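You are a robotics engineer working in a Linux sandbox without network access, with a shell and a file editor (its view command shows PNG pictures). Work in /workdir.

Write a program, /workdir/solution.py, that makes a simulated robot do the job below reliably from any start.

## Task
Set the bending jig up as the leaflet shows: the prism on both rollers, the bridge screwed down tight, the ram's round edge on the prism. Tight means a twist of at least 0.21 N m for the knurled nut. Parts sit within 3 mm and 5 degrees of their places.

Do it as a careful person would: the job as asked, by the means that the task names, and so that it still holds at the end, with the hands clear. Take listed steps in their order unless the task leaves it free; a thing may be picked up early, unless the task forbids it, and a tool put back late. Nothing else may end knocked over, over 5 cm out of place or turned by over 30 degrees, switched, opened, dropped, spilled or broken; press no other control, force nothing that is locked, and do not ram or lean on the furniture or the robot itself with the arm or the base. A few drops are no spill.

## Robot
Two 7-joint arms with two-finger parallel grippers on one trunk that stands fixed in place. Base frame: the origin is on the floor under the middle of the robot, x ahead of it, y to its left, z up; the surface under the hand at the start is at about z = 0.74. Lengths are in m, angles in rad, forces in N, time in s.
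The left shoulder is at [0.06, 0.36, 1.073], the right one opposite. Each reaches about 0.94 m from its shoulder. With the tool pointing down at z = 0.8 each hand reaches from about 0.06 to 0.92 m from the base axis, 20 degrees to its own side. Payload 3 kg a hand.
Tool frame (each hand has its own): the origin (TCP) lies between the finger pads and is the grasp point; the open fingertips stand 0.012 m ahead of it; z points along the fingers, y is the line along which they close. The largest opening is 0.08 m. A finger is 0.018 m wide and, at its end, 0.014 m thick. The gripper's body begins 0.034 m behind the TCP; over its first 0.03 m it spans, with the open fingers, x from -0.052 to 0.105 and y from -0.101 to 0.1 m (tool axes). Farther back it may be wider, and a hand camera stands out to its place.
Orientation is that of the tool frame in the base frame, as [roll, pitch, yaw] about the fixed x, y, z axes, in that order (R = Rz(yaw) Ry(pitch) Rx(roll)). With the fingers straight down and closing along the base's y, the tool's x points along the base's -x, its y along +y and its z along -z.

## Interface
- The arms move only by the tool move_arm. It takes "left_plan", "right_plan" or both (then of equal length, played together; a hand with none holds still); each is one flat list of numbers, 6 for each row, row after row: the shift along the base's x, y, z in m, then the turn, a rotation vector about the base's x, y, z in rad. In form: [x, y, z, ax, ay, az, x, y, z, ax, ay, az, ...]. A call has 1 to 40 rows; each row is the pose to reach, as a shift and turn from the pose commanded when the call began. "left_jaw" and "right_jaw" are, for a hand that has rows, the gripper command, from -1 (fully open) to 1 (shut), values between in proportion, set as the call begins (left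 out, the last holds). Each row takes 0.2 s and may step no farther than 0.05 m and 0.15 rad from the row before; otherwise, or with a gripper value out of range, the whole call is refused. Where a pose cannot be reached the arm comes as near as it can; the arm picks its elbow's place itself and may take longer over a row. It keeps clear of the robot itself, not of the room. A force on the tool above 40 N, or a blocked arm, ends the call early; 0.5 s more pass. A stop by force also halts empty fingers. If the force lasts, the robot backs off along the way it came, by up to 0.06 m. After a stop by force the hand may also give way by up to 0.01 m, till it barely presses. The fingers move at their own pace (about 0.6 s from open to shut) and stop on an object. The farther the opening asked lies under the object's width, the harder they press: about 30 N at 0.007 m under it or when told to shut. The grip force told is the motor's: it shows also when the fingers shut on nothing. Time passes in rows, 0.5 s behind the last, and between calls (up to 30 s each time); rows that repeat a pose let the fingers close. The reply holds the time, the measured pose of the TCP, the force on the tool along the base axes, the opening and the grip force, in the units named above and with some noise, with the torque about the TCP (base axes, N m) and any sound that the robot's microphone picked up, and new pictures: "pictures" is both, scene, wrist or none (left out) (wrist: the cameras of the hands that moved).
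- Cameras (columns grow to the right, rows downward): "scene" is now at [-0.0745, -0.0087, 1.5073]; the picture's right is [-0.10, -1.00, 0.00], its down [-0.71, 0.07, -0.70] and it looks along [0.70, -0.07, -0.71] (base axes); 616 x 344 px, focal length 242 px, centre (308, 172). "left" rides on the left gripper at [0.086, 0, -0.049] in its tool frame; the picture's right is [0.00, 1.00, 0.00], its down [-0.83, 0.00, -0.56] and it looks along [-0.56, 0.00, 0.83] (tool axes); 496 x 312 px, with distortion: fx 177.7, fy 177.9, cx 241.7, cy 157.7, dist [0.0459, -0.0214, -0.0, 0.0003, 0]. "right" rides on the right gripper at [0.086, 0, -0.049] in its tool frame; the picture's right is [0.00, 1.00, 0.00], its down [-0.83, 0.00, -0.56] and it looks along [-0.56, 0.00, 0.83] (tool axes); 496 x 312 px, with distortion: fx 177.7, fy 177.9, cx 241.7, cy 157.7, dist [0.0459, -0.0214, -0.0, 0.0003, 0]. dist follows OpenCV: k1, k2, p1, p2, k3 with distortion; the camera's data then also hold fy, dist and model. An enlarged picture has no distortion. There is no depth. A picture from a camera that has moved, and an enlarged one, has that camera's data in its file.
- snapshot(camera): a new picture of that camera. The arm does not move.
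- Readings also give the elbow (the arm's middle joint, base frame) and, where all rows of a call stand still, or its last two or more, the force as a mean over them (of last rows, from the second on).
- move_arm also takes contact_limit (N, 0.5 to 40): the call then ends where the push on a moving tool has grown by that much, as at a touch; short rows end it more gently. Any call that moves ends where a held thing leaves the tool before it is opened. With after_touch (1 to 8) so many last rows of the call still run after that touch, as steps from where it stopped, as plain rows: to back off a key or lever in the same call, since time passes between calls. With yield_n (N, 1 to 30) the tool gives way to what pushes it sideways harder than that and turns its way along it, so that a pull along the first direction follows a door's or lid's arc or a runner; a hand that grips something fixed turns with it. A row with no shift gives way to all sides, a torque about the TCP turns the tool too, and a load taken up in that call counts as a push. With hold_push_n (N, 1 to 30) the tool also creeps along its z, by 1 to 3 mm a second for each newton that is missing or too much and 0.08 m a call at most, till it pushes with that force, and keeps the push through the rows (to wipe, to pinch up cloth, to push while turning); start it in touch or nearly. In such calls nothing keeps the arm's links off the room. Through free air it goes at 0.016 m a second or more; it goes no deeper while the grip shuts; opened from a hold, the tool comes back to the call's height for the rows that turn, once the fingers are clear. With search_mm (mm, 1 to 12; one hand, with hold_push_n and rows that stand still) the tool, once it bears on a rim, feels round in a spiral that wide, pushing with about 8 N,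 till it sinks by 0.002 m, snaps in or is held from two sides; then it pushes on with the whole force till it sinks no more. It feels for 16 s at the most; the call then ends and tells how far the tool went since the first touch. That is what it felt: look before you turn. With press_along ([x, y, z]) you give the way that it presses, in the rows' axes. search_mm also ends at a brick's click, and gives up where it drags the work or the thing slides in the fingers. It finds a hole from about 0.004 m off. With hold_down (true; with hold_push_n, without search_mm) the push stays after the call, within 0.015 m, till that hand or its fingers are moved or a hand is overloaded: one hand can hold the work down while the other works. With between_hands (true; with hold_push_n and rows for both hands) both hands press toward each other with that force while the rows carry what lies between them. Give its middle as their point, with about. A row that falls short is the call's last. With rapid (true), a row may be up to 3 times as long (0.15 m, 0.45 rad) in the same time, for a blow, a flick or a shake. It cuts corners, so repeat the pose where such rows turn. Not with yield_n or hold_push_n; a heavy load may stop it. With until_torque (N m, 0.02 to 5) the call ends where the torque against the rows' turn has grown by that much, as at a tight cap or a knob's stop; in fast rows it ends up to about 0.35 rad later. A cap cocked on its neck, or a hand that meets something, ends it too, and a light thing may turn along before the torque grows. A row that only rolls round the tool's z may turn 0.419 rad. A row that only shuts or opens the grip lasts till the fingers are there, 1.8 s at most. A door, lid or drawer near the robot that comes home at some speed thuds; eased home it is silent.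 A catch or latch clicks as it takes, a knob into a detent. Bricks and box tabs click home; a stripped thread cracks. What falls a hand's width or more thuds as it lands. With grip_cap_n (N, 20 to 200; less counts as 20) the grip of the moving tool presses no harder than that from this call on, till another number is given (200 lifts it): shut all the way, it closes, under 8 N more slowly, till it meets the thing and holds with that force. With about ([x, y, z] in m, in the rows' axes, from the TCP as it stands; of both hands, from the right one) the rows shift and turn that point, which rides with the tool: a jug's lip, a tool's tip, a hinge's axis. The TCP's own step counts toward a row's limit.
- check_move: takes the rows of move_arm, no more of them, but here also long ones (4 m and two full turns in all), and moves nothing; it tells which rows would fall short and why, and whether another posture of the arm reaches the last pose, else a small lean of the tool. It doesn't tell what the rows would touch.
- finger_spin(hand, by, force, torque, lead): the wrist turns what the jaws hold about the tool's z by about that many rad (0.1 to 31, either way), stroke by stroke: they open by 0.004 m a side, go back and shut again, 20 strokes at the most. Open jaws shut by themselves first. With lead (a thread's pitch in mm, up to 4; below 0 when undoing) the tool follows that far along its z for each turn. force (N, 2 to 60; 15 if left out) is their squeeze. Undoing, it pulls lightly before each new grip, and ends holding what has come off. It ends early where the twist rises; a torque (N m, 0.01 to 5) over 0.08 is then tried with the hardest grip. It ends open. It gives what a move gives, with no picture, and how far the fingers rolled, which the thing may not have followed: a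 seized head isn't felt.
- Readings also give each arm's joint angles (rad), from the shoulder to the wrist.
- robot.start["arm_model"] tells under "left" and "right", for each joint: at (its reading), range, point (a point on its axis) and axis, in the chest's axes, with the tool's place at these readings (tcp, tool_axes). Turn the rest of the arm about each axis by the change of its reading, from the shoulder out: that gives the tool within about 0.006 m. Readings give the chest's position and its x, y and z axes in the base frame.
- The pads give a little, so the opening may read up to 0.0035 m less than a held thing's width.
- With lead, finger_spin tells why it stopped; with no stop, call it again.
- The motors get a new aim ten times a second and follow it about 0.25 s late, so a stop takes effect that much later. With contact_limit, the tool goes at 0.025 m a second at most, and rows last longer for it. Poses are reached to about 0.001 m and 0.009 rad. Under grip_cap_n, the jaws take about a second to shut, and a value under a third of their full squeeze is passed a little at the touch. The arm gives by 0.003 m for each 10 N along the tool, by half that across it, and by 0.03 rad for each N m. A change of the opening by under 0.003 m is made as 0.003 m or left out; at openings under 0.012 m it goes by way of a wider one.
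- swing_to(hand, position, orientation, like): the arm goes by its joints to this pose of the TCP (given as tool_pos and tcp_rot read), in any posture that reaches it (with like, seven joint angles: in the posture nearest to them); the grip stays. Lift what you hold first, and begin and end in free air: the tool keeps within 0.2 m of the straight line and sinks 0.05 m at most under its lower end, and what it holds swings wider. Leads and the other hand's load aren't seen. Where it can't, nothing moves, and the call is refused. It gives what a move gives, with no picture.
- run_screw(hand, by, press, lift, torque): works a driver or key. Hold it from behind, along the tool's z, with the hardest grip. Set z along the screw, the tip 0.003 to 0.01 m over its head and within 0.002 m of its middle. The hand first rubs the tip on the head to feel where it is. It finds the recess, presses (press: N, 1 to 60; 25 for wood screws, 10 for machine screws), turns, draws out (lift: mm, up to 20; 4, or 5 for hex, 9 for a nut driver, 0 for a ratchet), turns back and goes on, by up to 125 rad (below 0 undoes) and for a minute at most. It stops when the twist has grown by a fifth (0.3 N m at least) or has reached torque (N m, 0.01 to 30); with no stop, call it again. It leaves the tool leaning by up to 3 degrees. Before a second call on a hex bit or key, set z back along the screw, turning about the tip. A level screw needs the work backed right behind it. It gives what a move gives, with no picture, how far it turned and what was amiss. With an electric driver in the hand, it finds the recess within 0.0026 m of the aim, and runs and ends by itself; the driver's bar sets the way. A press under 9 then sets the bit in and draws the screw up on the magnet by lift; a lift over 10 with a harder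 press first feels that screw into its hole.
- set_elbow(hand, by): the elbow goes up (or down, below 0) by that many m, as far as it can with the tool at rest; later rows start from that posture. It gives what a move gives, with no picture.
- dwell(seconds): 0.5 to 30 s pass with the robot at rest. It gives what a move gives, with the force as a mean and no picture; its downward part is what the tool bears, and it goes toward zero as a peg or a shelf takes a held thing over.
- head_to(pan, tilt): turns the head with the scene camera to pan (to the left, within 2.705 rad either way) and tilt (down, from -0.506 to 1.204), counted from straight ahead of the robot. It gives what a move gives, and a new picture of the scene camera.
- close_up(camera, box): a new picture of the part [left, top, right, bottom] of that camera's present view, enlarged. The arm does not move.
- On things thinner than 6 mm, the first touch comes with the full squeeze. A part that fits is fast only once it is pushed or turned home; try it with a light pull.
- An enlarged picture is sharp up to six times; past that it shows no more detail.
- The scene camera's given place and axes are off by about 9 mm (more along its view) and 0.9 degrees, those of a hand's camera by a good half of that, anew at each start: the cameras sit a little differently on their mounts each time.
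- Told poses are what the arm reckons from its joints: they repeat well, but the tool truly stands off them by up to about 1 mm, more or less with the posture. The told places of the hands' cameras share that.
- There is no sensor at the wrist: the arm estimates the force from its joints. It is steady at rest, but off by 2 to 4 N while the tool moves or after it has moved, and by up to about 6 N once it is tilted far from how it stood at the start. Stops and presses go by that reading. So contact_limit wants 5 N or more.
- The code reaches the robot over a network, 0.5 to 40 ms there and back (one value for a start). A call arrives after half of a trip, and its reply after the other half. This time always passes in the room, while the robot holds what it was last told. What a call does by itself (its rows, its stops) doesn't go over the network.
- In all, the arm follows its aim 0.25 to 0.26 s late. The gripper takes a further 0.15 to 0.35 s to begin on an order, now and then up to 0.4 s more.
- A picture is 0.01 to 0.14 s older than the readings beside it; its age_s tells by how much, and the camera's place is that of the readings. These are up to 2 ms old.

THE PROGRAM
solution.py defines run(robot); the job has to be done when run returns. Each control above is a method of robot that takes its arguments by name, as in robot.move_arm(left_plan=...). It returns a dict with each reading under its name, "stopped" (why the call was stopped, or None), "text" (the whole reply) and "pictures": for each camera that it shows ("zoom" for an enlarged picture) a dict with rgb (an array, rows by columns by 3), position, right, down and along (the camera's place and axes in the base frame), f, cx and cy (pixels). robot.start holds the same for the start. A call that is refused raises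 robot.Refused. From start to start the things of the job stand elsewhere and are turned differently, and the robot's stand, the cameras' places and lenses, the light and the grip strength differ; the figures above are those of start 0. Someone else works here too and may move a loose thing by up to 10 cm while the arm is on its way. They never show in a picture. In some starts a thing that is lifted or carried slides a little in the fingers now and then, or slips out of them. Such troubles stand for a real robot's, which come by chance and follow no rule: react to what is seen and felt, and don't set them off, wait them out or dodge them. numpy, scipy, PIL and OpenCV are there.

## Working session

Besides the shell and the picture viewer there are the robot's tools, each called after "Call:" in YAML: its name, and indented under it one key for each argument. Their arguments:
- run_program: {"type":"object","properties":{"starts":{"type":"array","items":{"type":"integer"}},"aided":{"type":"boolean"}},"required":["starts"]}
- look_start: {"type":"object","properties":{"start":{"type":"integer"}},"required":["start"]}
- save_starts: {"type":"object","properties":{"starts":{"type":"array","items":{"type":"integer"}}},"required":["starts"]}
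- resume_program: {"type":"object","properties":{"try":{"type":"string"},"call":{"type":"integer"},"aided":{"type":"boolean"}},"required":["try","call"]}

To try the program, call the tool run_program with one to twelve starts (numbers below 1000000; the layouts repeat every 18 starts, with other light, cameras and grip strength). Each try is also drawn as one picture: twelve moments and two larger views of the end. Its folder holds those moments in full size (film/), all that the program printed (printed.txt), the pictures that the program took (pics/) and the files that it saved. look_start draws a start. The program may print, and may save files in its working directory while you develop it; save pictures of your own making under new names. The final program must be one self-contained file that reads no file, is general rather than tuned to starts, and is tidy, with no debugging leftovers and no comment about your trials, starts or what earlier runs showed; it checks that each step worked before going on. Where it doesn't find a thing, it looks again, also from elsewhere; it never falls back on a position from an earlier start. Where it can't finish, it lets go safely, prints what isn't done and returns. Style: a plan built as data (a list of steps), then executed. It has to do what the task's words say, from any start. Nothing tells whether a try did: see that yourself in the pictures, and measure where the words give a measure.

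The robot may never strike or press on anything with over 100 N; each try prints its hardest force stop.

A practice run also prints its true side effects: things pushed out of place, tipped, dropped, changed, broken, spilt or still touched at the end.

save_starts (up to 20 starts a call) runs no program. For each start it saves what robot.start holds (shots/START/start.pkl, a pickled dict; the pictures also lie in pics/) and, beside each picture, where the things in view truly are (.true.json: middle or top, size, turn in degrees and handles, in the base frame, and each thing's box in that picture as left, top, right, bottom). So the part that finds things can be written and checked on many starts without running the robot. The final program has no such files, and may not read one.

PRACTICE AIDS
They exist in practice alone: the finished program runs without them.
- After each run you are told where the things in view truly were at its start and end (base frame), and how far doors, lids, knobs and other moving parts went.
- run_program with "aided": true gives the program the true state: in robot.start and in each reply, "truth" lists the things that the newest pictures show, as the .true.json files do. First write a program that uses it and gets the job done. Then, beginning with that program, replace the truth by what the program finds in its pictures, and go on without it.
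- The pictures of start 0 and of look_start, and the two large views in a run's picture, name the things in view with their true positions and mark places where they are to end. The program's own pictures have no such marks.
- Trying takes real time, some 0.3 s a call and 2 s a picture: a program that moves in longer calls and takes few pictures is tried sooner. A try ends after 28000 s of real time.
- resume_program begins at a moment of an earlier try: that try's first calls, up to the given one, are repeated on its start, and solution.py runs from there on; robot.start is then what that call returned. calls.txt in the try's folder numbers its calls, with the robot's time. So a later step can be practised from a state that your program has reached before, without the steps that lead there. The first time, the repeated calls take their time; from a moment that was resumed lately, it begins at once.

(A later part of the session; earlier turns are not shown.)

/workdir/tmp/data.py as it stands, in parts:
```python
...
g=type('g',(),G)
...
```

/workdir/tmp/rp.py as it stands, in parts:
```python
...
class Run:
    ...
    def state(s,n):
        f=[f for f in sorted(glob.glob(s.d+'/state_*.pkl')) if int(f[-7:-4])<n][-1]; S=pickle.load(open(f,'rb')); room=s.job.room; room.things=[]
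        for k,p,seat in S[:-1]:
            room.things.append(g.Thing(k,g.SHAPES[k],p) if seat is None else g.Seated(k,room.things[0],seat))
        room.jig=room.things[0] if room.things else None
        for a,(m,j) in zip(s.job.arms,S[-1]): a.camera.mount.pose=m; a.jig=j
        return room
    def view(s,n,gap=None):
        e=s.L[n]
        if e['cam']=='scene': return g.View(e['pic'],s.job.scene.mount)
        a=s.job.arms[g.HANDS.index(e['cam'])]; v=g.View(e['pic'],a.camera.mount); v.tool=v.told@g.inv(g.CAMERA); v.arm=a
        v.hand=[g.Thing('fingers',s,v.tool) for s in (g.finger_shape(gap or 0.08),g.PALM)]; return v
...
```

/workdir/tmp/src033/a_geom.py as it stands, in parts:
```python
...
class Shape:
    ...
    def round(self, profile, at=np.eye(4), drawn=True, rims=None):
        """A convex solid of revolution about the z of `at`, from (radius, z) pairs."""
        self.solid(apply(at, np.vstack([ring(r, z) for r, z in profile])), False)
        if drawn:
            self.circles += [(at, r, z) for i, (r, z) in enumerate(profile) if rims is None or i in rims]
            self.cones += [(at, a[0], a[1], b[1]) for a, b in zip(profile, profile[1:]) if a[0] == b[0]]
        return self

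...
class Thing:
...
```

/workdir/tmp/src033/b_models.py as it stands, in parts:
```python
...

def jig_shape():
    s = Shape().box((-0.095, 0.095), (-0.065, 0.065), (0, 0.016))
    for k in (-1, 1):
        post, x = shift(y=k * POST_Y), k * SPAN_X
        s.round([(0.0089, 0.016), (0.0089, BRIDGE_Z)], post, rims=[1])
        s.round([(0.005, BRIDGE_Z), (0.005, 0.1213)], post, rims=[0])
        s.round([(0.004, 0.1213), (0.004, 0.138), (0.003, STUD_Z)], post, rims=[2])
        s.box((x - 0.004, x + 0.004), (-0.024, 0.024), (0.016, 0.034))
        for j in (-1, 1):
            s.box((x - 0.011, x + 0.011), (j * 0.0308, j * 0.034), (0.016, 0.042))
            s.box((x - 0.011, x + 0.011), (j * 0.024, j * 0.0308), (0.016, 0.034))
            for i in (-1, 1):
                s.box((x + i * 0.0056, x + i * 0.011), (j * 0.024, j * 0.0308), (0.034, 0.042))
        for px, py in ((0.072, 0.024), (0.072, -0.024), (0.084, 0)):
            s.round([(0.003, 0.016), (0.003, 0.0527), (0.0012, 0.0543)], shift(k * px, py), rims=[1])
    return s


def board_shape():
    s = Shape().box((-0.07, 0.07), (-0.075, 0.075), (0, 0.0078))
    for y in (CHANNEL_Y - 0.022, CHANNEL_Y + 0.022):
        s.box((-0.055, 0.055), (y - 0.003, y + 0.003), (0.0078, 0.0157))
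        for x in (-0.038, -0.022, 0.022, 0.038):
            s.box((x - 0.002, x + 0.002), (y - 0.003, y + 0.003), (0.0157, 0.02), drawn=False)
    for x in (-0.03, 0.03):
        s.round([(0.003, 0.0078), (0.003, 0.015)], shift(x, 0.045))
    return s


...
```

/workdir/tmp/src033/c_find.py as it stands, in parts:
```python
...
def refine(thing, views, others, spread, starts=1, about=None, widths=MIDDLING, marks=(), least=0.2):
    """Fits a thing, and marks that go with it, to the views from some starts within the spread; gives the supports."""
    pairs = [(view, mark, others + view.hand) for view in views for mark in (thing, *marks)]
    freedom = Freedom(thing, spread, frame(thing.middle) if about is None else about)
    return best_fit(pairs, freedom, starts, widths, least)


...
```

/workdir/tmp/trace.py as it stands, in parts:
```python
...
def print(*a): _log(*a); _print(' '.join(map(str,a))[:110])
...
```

```bash
cd /workdir; cat src/a_geom.py | sed -n 150,476p
```

```text
        return self

    def polyline(self, points):
        self.lines += [np.array(pair, float) for pair in zip(points, points[1:])]
        return self

    @cached_property
    def vertices(self):
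        return np.vstack(self.tips)

    @cached_property
    def bounds(self):
        return np.array([self.vertices.min(axis=0), self.vertices.max(axis=0)])

    @cached_property
    def middle(self):
        return self.bounds.mean(axis=0)

    @cached_property
    def hull(self):
        return corners(*self.bounds.T)

    @cached_property
    def planes(self):
        sizes = [len(p) for p, _ in self.solids]
        return np.vstack([p for p, _ in self.solids]), np.cumsum([0] + sizes[:-1])

    @cached_property
    def skin(self):
        """Points all over the surface."""
        points, step = [], max(0.003, np.ptp(self.bounds, axis=0).max() / 50)
        for a, b, c in np.vstack([t for _, t in self.solids]):
            a, b, c = max(((a, b, c), (b, c, a), (c, a, b)), key=lambda t: -np.linalg.norm(t[1] - t[2]))
            nu, nv = (int(np.linalg.norm(d) / step * 1.5) + 2 for d in (b - a, c - b))
            u, v = np.mgrid[0:1:nu * 1j, 0:1:nv * 1j].reshape(2, -1, 1)
            points.append(a + u * (b - a) + u * v * (c - b))
        points = np.vstack(points)
        return np.vstack([self.vertices, points[np.unique(np.round(points / step), axis=0, return_index=True)[1]]])

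    def distance(self, points):
        """A lower bound of each point's distance; below zero inside."""
        planes, starts = self.planes
        return np.maximum.reduceat(points @ planes[:, :3].T + planes[:, 3], starts, axis=1).min(axis=1)

    def hides(self, eye, points, inset=0.0004):
        """Which points have a solid between them and the eye."""
        planes, starts = self.planes
        near = planes[:, :3] @ eye + planes[:, 3] + inset
        far = points @ planes[:, :3].T + planes[:, 3] + inset
        t = near / np.where(near == far, 1e-12, near - far)
        enter = np.where(near > 0, np.where(far > 0, 2.0, t), 0.0)
        leave = np.where((near <= 0) & (far > 0), t, 1.0)
        return (np.maximum.reduceat(enter, starts, axis=1) < np.minimum.reduceat(leave, starts, axis=1)).any(axis=1)

    def outline(self, eye, step):
        """Points and directions of the lines that are seen from the eye."""
        lines, points, ways = list(self.lines), [], []
        lines += [ends for ends, normals in self.seams if np.prod(normals @ (eye - ends[0])) < 0]
        for at, r, z0, z1 in self.cones:
            e = apply(inv(at), eye)
            spread = np.arccos(min(1.0, r / max(np.hypot(e[0], e[1]), 1e-9)))
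            for a in (heading(e) - spread, heading(e) + spread):
                lines.append(apply(at, [[r * np.cos(a), r * np.sin(a), z] for z in (z0, z1)]))
        for a, b in lines:
            n = int(np.linalg.norm(b - a) / step)
            points.append(a + (b - a) * (np.arange(n)[:, None] + 0.5) / max(n, 1))
            ways.append(np.tile(unit(b - a), (n, 1)))
        for at, r, z in self.circles:
            rim = ring(r, z, max(6, int(2 * np.pi * r / step)))
            points.append(apply(at, rim))
            ways.append(unit(np.cross(Z, rim)) @ at[:3, :3].T)
        points, ways = np.vstack(points), np.vstack(ways)
        seen = ~self.hides(eye, points) if self.solids else np.ones(len(points), bool)
        return points[seen], ways[seen]


# ---------------------------------------------------------------- pictures

class Mount:
    """How a camera truly sits, against its told place, and the tint that it gives the table."""

    def __init__(self):
        self.pose, self.table = np.eye(4), np.zeros(3)


class View:
    """A picture with its camera's geometry, and the means to enlarge it round some points."""

    def __init__(self, picture, mount, closer=None):
        self.rgb = np.asarray(picture["rgb"])
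        self.smooth = cv2.GaussianBlur(self.rgb.astype(np.float32), (0, 0), 0.7)
        axes = np.column_stack([picture[k] for k in ("right", "down", "along")])
        self.told = frame(picture["position"], Rotation.from_matrix(axes).as_matrix())
        self.mount, self.tool, self.hand, self.closer = mount, None, [], closer
        self.focal = np.array([picture["f"], picture.get("fy", picture["f"])])
        self.centre = np.array([picture["cx"], picture["cy"]]) - 0.5
        self.dist = picture.get("dist", (0.0, 0.0))[:2]
        self.size = np.array(self.rgb.shape[1::-1])

    @property
    def pose(self):
        return self.told @ self.mount.pose

    def project(self, points):
        q = apply(inv(self.pose), points)
        xy = q[..., :2] / np.maximum(q[..., 2:], 1e-3)
        r2 = np.minimum((xy ** 2).sum(axis=-1, keepdims=True), 3.0)
        return xy * (1 + self.dist[0] * r2 + self.dist[1] * r2 ** 2) * self.focal + self.centre

    def rays(self, pixels):
        bent = xy = (np.asarray(pixels, float) - self.centre) / self.focal
        for _ in range(6):
            r2 = np.minimum((xy ** 2).sum(axis=-1, keepdims=True), 3.0)
            xy = bent / (1 + self.dist[0] * r2 + self.dist[1] * r2 ** 2)
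        return np.concatenate([xy, np.ones_like(xy[..., :1])], axis=-1) @ self.pose[:3, :3].T

    def on_level(self, pixels, z):
        rays, eye = self.rays(pixels), self.pose[:3, 3]
        return eye + rays * (z - eye[2]) / np.minimum(rays[..., 2:], -1e-3)

    def inside(self, pixels, border=2):
        return ((pixels > border) & (pixels < self.size - 1 - border)).all(axis=-1)

    def tints(self, pixels):
        """Red and blue against green, and brightness: all as logarithms, and against the table's."""
        light = np.log(self.sample(pixels) + 2)
        return light @ np.array([[1, 0, 1 / 3], [-1, -1, 1 / 3], [0, 1, 1 / 3]]) - self.mount.table

    def pixel_size(self, point):
        return max(apply(inv(self.pose), point)[2], 0.03) / self.focal[0]

    def sample(self, pixels, image=None):
        flat = pixels.astype(np.float32).reshape(len(pixels), -1, 2)
        image = self.smooth if image is None else image
        values = cv2.remap(image, flat, None, cv2.INTER_LINEAR, borderMode=cv2.BORDER_REPLICATE)
        return values.reshape(pixels.shape[:-1] + image.shape[2:])


class Camera:
    def __init__(self, robot, name):
        self.robot, self.name, self.mount = robot, name, Mount()
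        self.whole = View(robot.start["pictures"][name], self.mount)
        pixels = self.whole.project(corners(np.linspace(*RANGE[:, 0], 60), np.linspace(*RANGE[:, 1], 100), (LEVEL,)))
        tints = self.whole.tints(pixels[self.whole.inside(pixels)])
        pallor = tints[:, 0] + tints[:, 1]
        self.mount.table = np.median(tints[pallor < np.percentile(pallor, 15) + 0.05], axis=0)

    def take(self, points=None, told=None):
        """A new picture: all that the camera sees, or enlarged round the points."""
        if points is None:
            return View(self.robot.snapshot(camera=self.name)["pictures"][self.name], self.mount, self.take)
        if told is not None:
            self.whole.told = told
        full = self.whole.size
        pixels = np.clip(self.whole.project(points), 0, full)
        size = full * np.clip(((np.ptp(pixels, axis=0) + 8) / full).max(), 1 / 5, 1)
        corner = np.clip((pixels.min(axis=0) + pixels.max(axis=0) - size) / 2, 0, full - size)
        box = [int(round(v)) for v in (*corner, *(corner + size))]
        return View(self.robot.close_up(camera=self.name, box=box)["pictures"]["zoom"], self.mount, self.take)


class Thing:
    def __init__(self, kind, shape, pose):
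        self.kind, self.shape, self.pose = kind, shape, pose
        self.seat, self.views = None, []

    @property
    def place(self):
        return self.pose[:3, 3]

    @property
    def middle(self):
        return apply(self.pose, self.shape.middle)

    @property
    def hull(self):
        return apply(self.pose, self.shape.hull)

    @property
    def surroundings(self):
        return self.middle + 1.3 * (self.hull - self.middle)

    @property
    def bottom(self):
        return apply(self.pose, self.shape.vertices)[:, 2].min()

    @property
    def aloft(self):
        """Whether it lies higher than anything but the jig could hold it."""
        return self.bottom > LEVEL + 0.03

    def at(self, pose):
        return Thing(self.kind, self.shape, pose)

    def distance(self, points):
        return self.shape.distance(apply(inv(self.pose), points))

    def hides(self, eye, points, inset=-0.001):
        back = inv(self.pose)
        return self.shape.hides(apply(back, eye), apply(back, points), inset)


class Seated(Thing):
    """A part that sits in the jig, and so goes with it."""

    def __init__(self, kind, jig, seat):
        self.kind, self.shape, self.jig, self.seat = kind, SHAPES[kind], jig, seat

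    @property
    def pose(self):
        return self.jig.pose @ self.seat


class Edges:
    """A thing's lines in a view, and the picture's steps of colour across them."""

    def __init__(self, view, thing, reach, screens=(), spacing=5):
        self.view, self.thing = view, thing
        eye = view.pose[:3, 3]
        self.scale = view.pixel_size(thing.place)
        points, ways = thing.shape.outline(apply(inv(thing.pose), eye), spacing * self.scale)
        world = apply(thing.pose, points)
        pixels = view.project(world)
        along = view.project(apply(thing.pose, points + 1e-4 * ways)) - pixels
        keep = view.inside(pixels, 3) & (np.linalg.norm(along, axis=1) > 0.25e-4 / self.scale)
        if thing.kind == "ram":
            keep &= world[:, 2] > LEVEL + 0.008  # steel mirrors the table, so its lowest lines don't show
        for screen in screens:
            if screen is not thing and keep.any():
                keep[keep] = ~screen.hides(eye, world[keep])
        self.points, self.pixels, along = points[keep], pixels[keep], unit(along[keep])
        self.normals = along[:, ::-1] * (1, -1)
        self.reach = int(np.clip(reach / self.scale, 3, 120))
        self.steps = np.zeros((0, 2 * self.reach + 1))
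        if keep.any():
            across = np.arange(-self.reach - 1, self.reach + 2)[None, :, None] * self.normals[:, None]
            colour = sum(view.sample(self.pixels[:, None] + across + k * along[:, None]) for k in (-1.5, 0, 1.5)) / 3
            light = 40 + colour.mean(axis=2)
            change = np.linalg.norm(colour[:, 2:] - colour[:, :-2], axis=2) / light[:, 1:-1]
            self.steps = change / (change + 0.1)

    def offsets(self):
        """How far each line has moved across itself since the picture was sampled, in pixels."""
        moved = self.view.project(apply(self.thing.pose, self.points)) - self.pixels
        return (moved * self.normals).sum(axis=1)

    def nearest(self, offsets, width):
        """The likeliest step near each offset, and its weight."""
        s = self.steps
        peak = (s[:, 1:-1] >= s[:, :-2]) & (s[:, 1:-1] > s[:, 2:]) & (s[:, 1:-1] > 0.25)
        bend = np.minimum(s[:, :-2] - 2 * s[:, 1:-1] + s[:, 2:], -1e-6)
        where = np.arange(1 - self.reach, self.reach) + np.clip(0.5 * (s[:, :-2] - s[:, 2:]) / bend, -0.5, 0.5)
        weight = peak * s[:, 1:-1] ** 2 / (1 + ((where - offsets[:, None]) / width) ** 2) ** 2
        best = np.arange(len(s)), weight.argmax(axis=1)
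        return where[best], weight[best]

    def borne_out(self):
        """Which of the lines' points lie on a step of the picture."""
        if not len(self.points):
            return []
        offsets, width = self.offsets(), max(1.2, 0.0005 / self.scale)
        where, weight = self.nearest(offsets, width)
        return (weight > 0) & (np.abs(where - offsets) < width)


def supports(edges):
    """For each view, the share of the lines that it bears out."""
    points = [np.concatenate([e.borne_out() for e in same]) for _, same in itertools.groupby(edges, lambda e: e.view)]
    return [float(p.sum() / max(len(p), 1)) for p in points]


class Freedom:
    """Ways in which a pose may change: twists in the frame `about`, scaled to what is expected."""

    def __init__(self, owner, spread, about=None):
        self.owner, self.first = owner, owner.pose.copy()
        self.about = self.first if about is None else about
        self.twists = np.diag(np.asarray(spread, float))[np.flatnonzero(spread)]
        self.value = np.zeros(len(self.twists))

    def set(self, value):
        self.value = np.array(value, float)
        self.owner.pose = self.about @ twist(self.value @ self.twists) @ inv(self.about) @ self.first


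def slopes(edges, freedoms):
    """The offsets of all lines, and how they change with each freedom."""
    base, columns = np.concatenate([e.offsets() for e in edges]), []
    for freedom in freedoms:
        value = freedom.value
        for step in 0.01 * np.eye(len(value)):
            freedom.set(value + step)
            columns.append((np.concatenate([e.offsets() for e in edges]) - base) / 0.01)
        freedom.set(value)
    return base, np.column_stack(columns)


def fit(pairs, freedoms, widths=(0.002, 0.001, 0.0005, 0.0003)):
    """Moves the poses till the lines of each (view, thing, screens) lie on the picture's; gives their edges."""
    for width in widths:
        edges = [Edges(view, thing, 3 * width, screens) for view, thing, screens in pairs]
        used = [e for e in edges if len(e.points)]
        for _ in range(4 if used else 0):
            base, J = slopes(used, freedoms)
            parts = np.split(base, np.cumsum([len(e.points) for e in used])[:-1])
            found = [e.nearest(o, max(0.8, width / e.scale)) for e, o in zip(used, parts)]
            where, weight = (np.concatenate(v) for v in zip(*found))
            value = np.concatenate([f.value for f in freedoms])
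            JW = J.T * weight * 0.1
            value += np.linalg.solve(JW @ J + np.eye(len(value)), JW @ (where - base) - value)
            for f, v in zip(freedoms, np.split(value, np.cumsum([len(f.value) for f in freedoms])[:-1])):
                f.set(v)
    return edges


def best_fit(pairs, freedom, starts, widths, least=0.0):
    """The best of some fits from within a freedom's spread; it gives up if the first has less support than `least`."""
    results = []
    for k, start in enumerate(np.random.default_rng(0).uniform(-1, 1, (starts, len(freedom.value)))):
        freedom.set(start * (k > 0))
        support = supports(fit(pairs, [freedom], widths))
        results.append((np.mean(support) - 0.004 * freedom.value @ freedom.value, freedom.value, support))
        if min(support) > 0.9 or (k == 0 and max(support) < least):
            break
    _, value, support = max(results, key=lambda r: r[0])
    freedom.set(value)
    return support
```

```bash
cd /workdir; cat src/c_find.py; cat tmp/rp.py tmp/x.sh tmp/hack4.py
```

```text
# ---------------------------------------------------------------- finding things

TINTS = {"table": (0, 0, -0.1), "grey": (0.135, 0.075, -0.1), "dark": (0.115, 0.1, -0.7),
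         "wood": (0.31, -0.18, -0.35), "brass": (0.28, -0.42, -0.4), "blue": (-0.1, 0.29, -0.5)}
COLOURS = {"jig": {"dark"}, "leaflet": set(TINTS) - {"table"}, "board": {"wood"}, "holder": {"wood"},
           "prism": {"grey"}, "bridge": {"blue"}, "nut": {"brass"}, "ram": {"grey", "dark"},
           "roller": {"grey", "dark"}, "fingers": {"grey", "dark"}}
ON_TABLE, LOOSE = (0.005, 0.005, 0, 0, 0, 0.15), (0.003, 0.003, 0.003, 0.25, 0.25, 0.25)
WIDE, MIDDLING = (0.004, 0.003, 0.002, 0.001, 0.0007), (0.003, 0.0015, 0.0007)
LEVELS = 0, 0.0078, 0.0158  # over the table: the board's floor, and its ribs or the jig's plate
CLOSE = (0.0025, 0.0015, 0.001, 0.0005, 0.0003)


def lying(kind, tilt=0.0, axis=Y):
    """The pose of a thing that is tilted by some degrees, with its middle over the origin and its lowest point at zero."""
    shape, pose = SHAPES[kind], turn(axis, deg(tilt))
    return shift(*-apply(pose, shape.middle)[:2], -apply(pose, shape.vertices)[:, 2].min()) @ pose


class Lie(NamedTuple):
    """A way in which a thing rests."""
    pose: np.ndarray
    yaws: list  # the turns about the vertical that look different
    doubt: float = 0.0  # what speaks against it
    spread: tuple = ON_TABLE


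HALF_ROUND, ALL_ROUND = deg(np.arange(0, 180, 7.5)), deg(np.arange(0, 360, 7.5))
LIES = {kind: [Lie(lying(kind), HALF_ROUND)] for kind in SHAPES}
LIES["leaflet"] = [Lie(lying("leaflet"), deg(np.arange(45, 136, 3)))]
LIES["board"] = [Lie(lying("board"), ALL_ROUND)]
LIES["bridge"] += [Lie(lying("bridge", 90), HALF_ROUND, 0.05)]
LIES["ram"] = [Lie(lying("ram", 84.4), ALL_ROUND), Lie(lying("ram", 90, X), ALL_ROUND, 0.12)]
LIES["nut"] = [Lie(lying("nut"), [0.0]), Lie(lying("nut", 180), [0.0], 0.03), Lie(lying("nut", 90), ALL_ROUND[::2], 0.03)]
LIES["nut"] += [Lie(lying("nut", tilt), ALL_ROUND[::2], 0.08, LOOSE) for tilt in (25, 50, 155)]


def around(point, reach):
    return np.array([point[:2] - reach, point[:2] + reach])


class Chart:
    """A view's colours laid out on a level plane."""

    def __init__(self, view, z, area, step):
        self.eye, self.z, self.low, self.step = view.pose[:3, 3], z, area[0], step
        x, y = np.meshgrid(*(np.arange(a, b, step) for a, b in area.T))
        self.points = np.dstack([x, y, np.full_like(x, z)])
        pixels = view.project(self.points)
        self.seen = view.inside(pixels, 1)
        off = (view.tints(pixels)[:, :, None] - np.array(list(TINTS.values()))) / (0.05, 0.05, 0.22)
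        likely = np.exp(-0.5 * np.minimum((off ** 2).sum(axis=-1), 100))
        self.shares = dict(zip(TINTS, np.moveaxis(likely / likely.sum(axis=-1, keepdims=True), -1, 0) * self.seen))

    def cover(self, thing, floor, ceiling, low, size):
        """The cells that a thing covers as seen from the eye, counting what of it lies between two heights."""
        mask = np.zeros(size, np.float32)
        for tips in thing.shape.tips:
            p = apply(thing.pose, tips)
            if p[:, 2].max() > floor:
                drop = self.eye[2] - np.clip(p[:, 2:], floor, min(ceiling, self.eye[2] - 0.005))
                flat = self.eye[:2] + (p[:, :2] - self.eye[:2]) * (self.eye[2] - self.z) / drop
                cells = np.clip((flat - low) / self.step, -3e4, 3e4)
                cv2.fillConvexPoly(mask, cv2.convexHull(np.int32(cells * 16)), 1, shift=4)
        return mask

    def template(self, thing, low, size):
        """Weights that give one for the thing's colour all within its silhouette and none on the rim round it."""
        bottom = thing.hull[:, 2].min()
        floor = thing.middle[2] if thing.kind in ("ram", "roller") else bottom
        inside = self.cover(thing, floor, bottom + 0.042 if thing.kind in ("jig", "leaflet") else np.inf, low, size)
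        rim = cv2.dilate(inside, np.ones((9, 9))) - inside
        return inside / max(inside.sum(), 1) - rim / max(rim.sum(), 1)

    def evidence(self, kind, screens):
        """How surely each cell has the colour of a kind, and the same with the hidden cells left open."""
        def covered(screen, floor, margin):
            kernel = np.ones((2 * margin + 1,) * 2)
            return cv2.dilate(self.cover(screen, floor, np.inf, self.low, self.seen.shape), kernel) > 0

        shares, hidden = {colour: self.shares[colour] for colour in COLOURS[kind]}, ~self.seen
        for screen in screens:
            hidden |= covered(screen, self.z, 1)
            floors = dict.fromkeys(COLOURS[screen.kind], 0) | ({"grey": LEVEL + 0.02} if screen.kind == "jig" else {})
            for colour in shares.keys() & floors:
                shares[colour] = shares[colour] * ~covered(screen, floors[colour], round(0.003 / self.step))
        share = sum(shares.values())
        return np.float32(share), np.float32(np.maximum(share, 0.4 * hidden))


def cell_size(thing):
    return np.clip(np.sqrt(np.sort(np.ptp(thing.shape.bounds, axis=0))[1:].prod()) / 24, 0.0012, 0.005)


def table_top(view):
    """The low and high corners of the table's top, within the arms' range."""
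    chart = Chart(view, LEVEL, RANGE, 0.008)
    green = cv2.morphologyEx(np.uint8(chart.shares["table"] > 0.5), cv2.MORPH_OPEN, np.ones((7, 7)))
    return np.percentile(chart.points[green > 0][:, :2], [2, 98], axis=0)


def matches(view, kind, lie, area, screens):
    """Poses of a thing on the table whose silhouette fits the view's colours."""
    thing = Thing(kind, SHAPES[kind], shift(z=LEVEL) @ lie.pose)
    span, step = np.ptp(thing.hull, axis=0), cell_size(thing)
    chart = Chart(view, min(thing.middle[2], LEVEL + 0.02), area, step)
    share, evidence = chart.evidence(kind, screens)
    half = int((0.55 * np.hypot(*span[:2]) + min(span[2], 0.04)) / step) + 5
    play, found = int(0.4 * span[:2].max() / step) + 2, []
    padded = cv2.copyMakeBorder(evidence, *[half + play] * 4, cv2.BORDER_CONSTANT, value=0.4)
    mass = cv2.GaussianBlur(share, (0, 0), 0.3 * np.sqrt(span[0] * span[1]) / step)
    for _ in range(8):
        _, peak, _, (i, j) = cv2.minMaxLoc(mass)
        if peak < 0.15:
            break
        cv2.circle(mass, (i, j), int(0.6 * span[:2].max() / step), 0, -1)
        seed, window, row = chart.points[j, i, :2], padded[j:, i:][:2 * (half + play) + 1, :2 * (half + play) + 1], []
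        for yaw in lie.yaws:
            pose = shift(*seed) @ turn(Z, yaw) @ thing.pose
            template = chart.template(thing.at(pose), seed - half * step, (2 * half + 1,) * 2)
            _, score, _, at = cv2.minMaxLoc(cv2.matchTemplate(window, template, cv2.TM_CCORR))
            row.append((score, thing.at(shift(*(np.array(at) - play) * step) @ pose)))
        peaks = [m for k, m in enumerate(row) if m[0] >= max(0.25, *(row[(k + d) % len(row)][0] for d in range(-2, 3)))]
        found += [match for _, match in sorted(peaks, key=lambda m: -m[0])[:4]]
    return found


def likeness(view, thing, others):
    """How well the colours in and round a thing's silhouette bear it out, up to one."""
    area = around(thing.middle, 0.6 * np.linalg.norm(np.ptp(thing.shape.bounds, axis=0)) + 0.03)
    chart = Chart(view, min(thing.middle[2], thing.hull[:, 2].min() + 0.02), area, cell_size(thing))
    evidence = chart.evidence(thing.kind, others + view.hand)[1]
    return float((chart.template(thing, chart.low, evidence.shape) * evidence).sum())


def settle(thing, eye, others):
    """A part moved along the line of sight to each level that could bear it, with what speaks against that."""
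    stands, way, found = [other for other in others if other.kind in ("board", "jig")], eye - thing.middle, []
    if thing.kind not in HANDLING or not stands:
        return [(0.0, thing)]
    for height in LEVELS:
        moved = thing.at(frame(way * (LEVEL + height - thing.bottom) / way[2]) @ thing.pose)
        skin = apply(moved.pose, thing.shape.skin)
        sole = skin[skin[:, 2] < moved.bottom + 0.0012]
        borne, sunk = (np.min([s.distance(sole + z * Z) for s in stands], axis=0) < 0 for z in (-0.002, 0.002))
        if (borne.any() or not height) and sunk.mean() < 0.7:
            found.append((0.08 * (sunk.mean() > 0.1), moved))
    return found


def refine(thing, views, others, spread, starts=1, about=None, widths=MIDDLING, marks=(), least=0.2):
    """Fits a thing, and marks that go with it, to the views from some starts within the spread; gives the supports."""
    pairs = [(view, mark, others + view.hand) for view in views for mark in (thing, *marks)]
    freedom = Freedom(thing, spread, frame(thing.middle) if about is None else about)
    return best_fit(pairs, freedom, starts, widths, least)


def search(view, kind, others, area, guesses=()):
    """The things of a kind that a view shows in an area, each with a merit up to two, the likeliest first."""
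    found, tries = [], [(guess.at(guess.pose), -0.06 * bool(guess.views), ON_TABLE) for guess in guesses]
    for lie in LIES[kind]:
        for thing in matches(view, kind, lie, area, others + view.hand):
            tries += [(moved, lie.doubt + doubt, lie.spread) for doubt, moved in settle(thing, view.pose[:3, 3], others)]
    for thing, doubt, spread in tries:
        support = refine(thing, [view], others, spread, 3)[0]
        found.append((support + likeness(view, thing, others) - doubt, thing))
    found.sort(key=lambda m: -m[0])
    size = np.ptp(SHAPES[kind].bounds, axis=0).max()
    return [(merit, t) for k, (merit, t) in enumerate(found)
            if all(np.linalg.norm(t.middle - u.middle) > 0.6 * size for _, u in found[:k])]


def calibrate(views, jig, others):
    """Finds how a camera sits; a hand's goes by its pads, and also tells where the jig stands. Gives the supports."""
    mount, pads, sightings = views[0].mount, [(view, part, ()) for view in views for part in view.hand[:1]], []
    freedoms = [Freedom(mount, (0.009, 0.009, 0.02, 0.02, 0.02, 0.02))]
    if pads:
        best_fit(pads, Freedom(mount, (0.008, 0.008, 0.014, 0, 0, 0.01)), 30, WIDE)
        freedoms = [Freedom(mount, (0.0006, 0.0006, 0.0006, 0.012, 0.012, 0.012), inv(CAMERA)),
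                    Freedom(jig, (0.02, 0.02, 0, 0, 0, 0.05))]
    for view in views:
        for _, seen in search(view, "jig", others, around(jig.place, 0.17))[:1]:
            seen.pose = aligned("jig", seen.pose, jig.pose)
            if refine(seen, [view], others, (0.006, 0.006, 0.012, 0.015, 0.015, 0.08), 8, widths=WIDE)[0] > 0.55:
                sightings.append((view, view.project(seen.hull) / view.focal))
    if not sightings:
        return [0.0]

    def misses(value):
        for freedom, part in zip(freedoms, np.split(value, [6])):
            freedom.set(part)
        return np.concatenate([value] + [(v.project(jig.hull) / v.focal - p).ravel() / 0.001 for v, p in sightings])

    misses(least_squares(misses, np.concatenate([f.value for f in freedoms]), loss="soft_l1").x)
    edges = fit([(view, jig, others + view.hand) for view in views] + 4 * pads, freedoms, CLOSE)
    return supports(edges[:len(views)])
# helpers to rebuild views/state from a traced run
from data import *
class Run:
    def __init__(s,name):
        s.d=(glob.glob('/workdir/runs/'+name)+glob.glob('/workdir/runs/'+name+'*'))[0]; s.L=pictures(s.d); s.start=pickle.load(open(s.d+'/start.pkl','rb'))
        R=type('R',(),dict(start=s.start)); s.job=g.Job(R)
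    def state(s,n):
        f=[f for f in sorted(glob.glob(s.d+'/state_*.pkl')) if int(f[-7:-4])<n][-1]; S=pickle.load(open(f,'rb')); room=s.job.room; room.things=[]
        for k,p,seat in S[:-1]:
            room.things.append(g.Thing(k,g.SHAPES[k],p) if seat is None else g.Seated(k,room.things[0],seat))
        room.jig=room.things[0] if room.things else None
        for a,(m,j) in zip(s.job.arms,S[-1]): a.camera.mount.pose=m; a.jig=j
        return room
    def view(s,n,gap=None):
        e=s.L[n]
        if e['cam']=='scene': return g.View(e['pic'],s.job.scene.mount)
        a=s.job.arms[g.HANDS.index(e['cam'])]; v=g.View(e['pic'],a.camera.mount); v.tool=v.told@g.inv(g.CAMERA); v.arm=a
        v.hand=[g.Thing('fingers',s,v.tool) for s in (g.finger_shape(gap or 0.08),g.PALM)]; return v
def show(ims,cols=2,w=744):
    ims=[cv2.resize(i,(w,int(w*0.629)),interpolation=cv2.INTER_AREA) for i in ims]
    while len(ims)%cols: ims.append(ims[0]*0)
    cv2.imwrite('/workdir/tmp/m.png',(np.vstack([np.hstack(ims[i:i+cols]) for i in range(0,len(ims),cols)]))[:,:,::-1])
def ov(v,things,screens=(),text=''):
    im=cv2.resize(v.rgb,None,fx=2,fy=2,interpolation=cv2.INTER_CUBIC)
    for t in things:
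        e=g.Edges(v,t,0.001,list(screens)+v.hand,spacing=5)
        if not len(e.points): continue
        w=max(1.2,0.0005/e.scale); wh,wt=e.nearest(e.offsets(),w); ok=(wt>0)&(np.abs(wh)<w)
        for p,o in zip(e.pixels,ok):
            q=(p+.5)*2-.5; cv2.circle(im,(int(q[0]*16),int(q[1]*16)),24,(0,255,0) if o else (255,0,0),-1,cv2.LINE_AA,4)
    cv2.putText(im,str(text),(5,25),0,0.8,(255,255,0),2); return im
def T6(v): v=np.array(v,float); return g.frame(v[:3]/1000,g.rot(np.radians(v[3:])))
# x.sh HACK RUN
cd /workdir; cat src/[a-y]_*.py tmp/logwrap.py > solution.py; sed -n 1,3p tmp/trace.py >> solution.py; sed "s/RUN/$2/" tmp/$1 >> solution.py; python3 -c "import solution"

class Talk:
    def __init__(s,r): s.r=r; s.start=r.start; s.Refused=r.Refused
    def __getattr__(s,n):
        def f(**k):
            try: r=getattr(s.r,n)(**k)
            except s.r.Refused as e: print(n,'REFUSED',str(e)[:200]); raise
            print(n,r['clock'],r['left_joint angles'],r['left_tool_pos'],r['stopped']); return r
        return f
def run(robot):
    st=pickle.load(open("/workdir/runs/RUN/start.pkl","rb"))
    robot.start["arm_model"]=st["arm_model"]; robot.start["pictures"]=st["pictures"]
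    a=Arm(Talk(robot),'left',Room()); print(a.q,_ds(a.pose))
    e=a.chain.eased(a.q,a.pose); print(e[0].round(2)); a.relax(*e)
    a.relax(*a.home)
```

```bash
cd /workdir/tmp; cat > th.py <<'E'
from rp import *
import inspect
src=open('/workdir/src/b_models.py').read(); a=src.index('def jig_shape'); src=src[a:src.index('def board_shape')]
res={}
for name in ('034_start144','034_start146','034_start150'):
    R=Run(name); ns=[n for n in R.L if R.L[n]['tag'] in('aim','inspect') and n<270 and (name=='034_start144' and n>250 or n<75)][:8]
    for h in (0.015,0.016,0.017,0.018,0.019):
        d=dict(vars(g)); exec(src.replace('0.016',str(h)),d); sh=d['jig_shape'](); s=[]
        for n in ns:
            room=R.state(n); v=R.view(n,0.012); j=g.Thing('jig',sh,v.arm.jig)
            s.append(g.refine(j,[v],[j],g.ASTRAY,4,None,g.CLOSE,least=0)[0])
        print(name,h,np.round(s,2),np.mean(s).round(3))
E
OMP_NUM_THREADS=1 python3 th.py
```

```text
034_start144 0.015 [0.67 0.68 0.66 0.74 0.86] 0.722
034_start144 0.016 [0.68 0.72 0.71 0.78 0.88] 0.754
034_start144 0.017 [0.69 0.67 0.68 0.79 0.9 ] 0.745
034_start144 0.018 [0.65 0.58 0.6  0.79 0.81] 0.686
034_start144 0.019 [0.63 0.56 0.58 0.74 0.8 ] 0.663
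034_start146 0.015 [0.7  0.67 0.65 0.73 0.82 0.67 0.66 0.67] 0.697
034_start146 0.016 [0.7  0.7  0.67 0.75 0.87 0.7  0.69 0.7 ] 0.725
034_start146 0.017 [0.71 0.68 0.67 0.75 0.87 0.69 0.67 0.7 ] 0.719
034_start146 0.018 [0.67 0.61 0.64 0.71 0.79 0.66 0.63 0.63] 0.667
034_start146 0.019 [0.58 0.54 0.57 0.68 0.79 0.59 0.55 0.6 ] 0.612
034_start150 0.015 [0.64 0.72 0.7  0.75 0.85 0.71 0.76 0.7 ] 0.73
034_start150 0.016 [0.66 0.75 0.76 0.75 0.87 0.74 0.8  0.78] 0.762
034_start150 0.017 [0.67 0.73 0.74 0.74 0.85 0.71 0.74 0.72] 0.738
034_start150 0.018 [0.65 0.63 0.64 0.75 0.79 0.69 0.69 0.68] 0.689
034_start150 0.019 [0.65 0.63 0.64 0.71 0.68 0.66 0.7  0.67] 0.667
```

```bash
cd /workdir; cat tmp/ed.py; cat tmp/hack1.py; echo ----; cat tmp/hack3.py; sed -n 1,149p src/a_geom.py
```

```text
def sub(f,a,b,n=1):
    s=open(f).read(); assert s.count(a)>=1,(f,a); open(f,'w').write(s.replace(a,b) if n==0 else s.replace(a,b,n))
A,B,C,D,E,F,G=['/workdir/src/'+x for x in('a_geom.py','b_models.py','c_find.py','d_arm.py','e_choose.py','f_look.py','g_job.py')]

import os, re
# (frame, x, y, z of the underside, yaw of the roller's axis against the frame's x)
CASES=[('board',0,-0.035,0.021,24),('board',0.01,-0.047,0.021,2),('board',0.0,-0.003,0.021,3),('board',0.0,0.012,0.021,80),
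       ('board',0.0,0.085,0.012,95),('board',0.0,0.083,0.012,2),('board',0.0,-0.035,0.021,62),('jig',0.0,0.0,0.03,5),
       ('snag',0.0028),('board',-0.02,-0.035,0.021,-15),('board',0.0,-0.055,0.022,40),('snag',-0.0028)]
STATE=dict(done=0,step=0)
def _case():
    k=int(pickle.loads(pickle.dumps(abs(hash(tuple(np.round(SPY[0].start['left_tool_pos'],4)))))))
    m=re.search(r'start(\d+)',os.getcwd()); k=int(m[1]) if m else k
    return CASES[(k+5*STATE['done'])%12]
_take=Job.take
def _take2(self,grip):
    ok=_take(self,grip); arm=grip.arm; c=_case()
    if ok and STATE['done']<=len(self.room.seated('roller')) and c[0]!='snag':
        base=self.room.loose(c[0])[0]; _p('HACK',c); STATE['done']+=1
        goals=base.pose@shift(*c[1:4])@turn(Z,deg(c[4]+90))@HANDLING['roller'].alike
        if c[0]=='jig': goals=base.pose@shift(0,0,0.06)@turn(Z,deg(c[4]+90))@HANDLING['roller'].alike
        ends=goals@inv(arm.load.pose); k=np.argmin(awkwardness(arm,ends))
        arm.travel(shift(z=0.07)@ends[k]); arm.go(ends[k],0.005,contact_limit=8); arm.jaws(0.02); arm.load=None
        arm.go(shift(z=0.06)@arm.pose); raise Trouble('dropped by the hack')
    return ok
Job.take=_take2
_insert=Job.insert
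def _insert2(self,arm,seat):
    c=_case()
    if c[0]=='snag' and STATE['done']<=len(self.room.seated('roller')):
        _p('HACK',c); STATE['done']+=1; self.aim(arm,seat)
        over=frame(c[1]*self.room.jig.pose[:3,1])@arm.wanted; arm.go(over); arm.go(shift(z=-0.012)@over,0.002,contact_limit=TOUCH); return
    _insert(self,arm,seat)
Job.insert=_insert2
PLAN[:]=[PLAN[0],PLAN[2],PLAN[3],PLAN[-1]]
----

import os
RNG=np.random.default_rng(int.from_bytes(os.urandom(4),'little')); ST=dict(left=None,count={})
_take=Job.take
def _take2(self,grip):
    key=len([t for t in self.room.things if t.seat is not None]); n=ST['count'].get(key,0)
    ST['key']=key; ST['left']=RNG.uniform(0.04,0.33) if n<2 and ST.get('real') else None
    return _take(self,grip)
Job.take=_take2
_fetch=Job.fetch
def _fetch2(self,*a): ST['real']=True; return _fetch(self,*a)
Job.fetch=_fetch2
_move=Arm.move
def _move2(self,poses,gap=None,**o):
    if self.load is None or ST['left'] is None: return _move(self,poses,gap,**o)
    steps=np.cumsum([apart(a,b)[0] for a,b in zip([self.wanted]+poses,poses)])
    if steps[-1]<ST['left']: ST['left']-=steps[-1]; return _move(self,poses,gap,**o)
    k=int(np.searchsorted(steps,ST['left'])); ST['left']=None
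    if np.linalg.norm((poses[k][:3,3]-self.room.jig.place)[:2])<0.075 or 'contact_limit' in o: return _move(self,poses,gap,**o)
    if k>1 and not _move(self,poses[:k-1],gap,**o): return False
    ST['count'][ST['key']]=ST['count'].get(ST['key'],0)+1
    _move(self,poses[max(k-1,0):k+3],self.width+0.02); _move(self,[self.wanted],0)
    _log('   [%d t=0] STOP hack: the held thing left the tool'%SPY[0].n); _p('move False HACK',self.load.kind,'at',_ds(poses[k]))
    self.stop='hack drop'; return False
Arm.move=_move2
PLAN[:]=[s for s in PLAN if 'screw' not in s.name]
def print(*a):
    _log(*a); t=' '.join(map(str,a))
    if 'hack drop' not in t and t!=ST.get('last'): _print(t[:110])
    ST['last']=t
import contextlib
import heapq
import itertools
from functools import cached_property, lru_cache
from typing import NamedTuple

import cv2
import numpy as np
from scipy.optimize import least_squares
from scipy.spatial import ConvexHull
from scipy.spatial.transform import Rotation

HANDS = ("left", "right")
X, Y, Z = np.eye(3)
LEVEL = 0.74
RANGE = np.array([[0.2, -0.62], [1.12, 0.62]])
deg = np.radians


# ---------------------------------------------------------------- frames

def frame(p=(0, 0, 0), R=None):
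    T = np.eye(4)
    T[:3, 3] = p
    if R is not None:
        T[:3, :3] = R
    return T


def rot(vector):
    return cv2.Rodrigues(np.asarray(vector, float))[0]


def rotvec(R):
    return Rotation.from_matrix(R[:3, :3]).as_rotvec()


def turn(axis, angle):
    return frame(R=rot(np.multiply(axis, angle)))


def shift(x=0.0, y=0.0, z=0.0):
    return frame((x, y, z))


def twist(v):
    return frame(v[:3], rot(v[3:]))


def inv(T):
    return frame(-T[:3, :3].T @ T[:3, 3], T[:3, :3].T)


def apply(T, points):
    return np.asarray(points, float) @ T[:3, :3].T + T[:3, 3]


def unit(v):
    return v / np.maximum(np.linalg.norm(v, axis=-1, keepdims=True), 1e-12)


def heading(v):
    return np.arctan2(v[1], v[0])


def angle_between(a, b):
    return np.arccos(np.clip(unit(a) @ unit(b), -1, 1))


def apart(A, B):
    """Distance and angle between two frames."""
    return np.linalg.norm(A[:3, 3] - B[:3, 3]), np.linalg.norm(rotvec(A[:3, :3] @ B[:3, :3].T))


def between(A, B, s):
    w = rotvec(B[:3, :3] @ A[:3, :3].T)
    return frame(A[:3, 3] + s * (B[:3, 3] - A[:3, 3]), rot(s * w) @ A[:3, :3])


DOWN = frame(R=np.diag([-1.0, 1.0, -1.0]))


def tool_pose(p, yaw=0.0, lean=(0, 0, 0)):
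    """The tool with its fingers down, leant by a rotation vector and then turned about the vertical."""
    return frame(p, rot(yaw * Z) @ rot(lean)) @ DOWN


def yaw_and_lean(T):
    R = (T @ DOWN)[:3, :3]
    lean = unit(np.cross(Z, R[:, 2])) * angle_between(Z, R[:, 2])
    yaw = heading((rot(-lean) @ R)[:, 0])
    return yaw, rot(-yaw * Z) @ lean


def line(A, B, step=0.04):
    distance, angle = apart(A, B)
    n = int(max(distance / step, angle / 0.13)) + 1
    return [between(A, B, (i + 1) / n) for i in range(n)]


def raised(T, z):
    return shift(z=z - T[2, 3]) @ T


# ---------------------------------------------------------------- shapes

def ring(radius, z, n=16):
    a = np.arange(n) * 2 * np.pi / n
    return np.c_[radius * np.cos(a), radius * np.sin(a), np.full(n, z)]


def corners(xs, ys, zs):
    return np.array(list(itertools.product(xs, ys, zs)), float)


class Shape:
    """Convex solids, which hide and collide, and the lines that a camera sees of them."""

    def __init__(self):
        self.solids, self.tips, self.lines, self.seams, self.circles, self.cones = [], [], [], [], [], []

    def solid(self, points, drawn=True):
        hull = ConvexHull(points)
        _, first, face = np.unique(np.round(hull.equations, 5) + 0.0, axis=0, return_index=True,
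                                   return_inverse=True)
        self.solids.append((hull.equations[first], hull.points[hull.simplices]))
        self.tips.append(hull.points[hull.vertices])
        for i, (corner, others) in enumerate(zip(hull.simplices, hull.neighbors)):
            for k, j in enumerate(others):
                ends, normals = hull.points[np.delete(corner, k)], hull.equations[[i, j], :3]
                if drawn and j > i and normals[0] @ normals[1] < 0.8:
                    self.lines.append(ends)
                elif drawn and j > i and normals[0] @ normals[1] < 0.999:
                    self.seams.append((ends, normals))
        return self

    def box(self, xs, ys, zs, drawn=True):
        return self.solid(corners(xs, ys, zs), drawn)

    def round(self, profile, at=np.eye(4), drawn=True, rims=None):
        """A convex solid of revolution about the z of `at`, from (radius, z) pairs."""
        self.solid(apply(at, np.vstack([ring(r, z) for r, z in profile])), False)
        if drawn:
            self.circles += [(at, r, z) for i, (r, z) in enumerate(profile) if rims is None or i in rims]
            self.cones += [(at, a[0], a[1], b[1]) for a, b in zip(profile, profile[1:]) if a[0] == b[0]]
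        return self

    def circle(self, radius, z, at=np.eye(4)):
        self.circles.append((at, radius, z))
```

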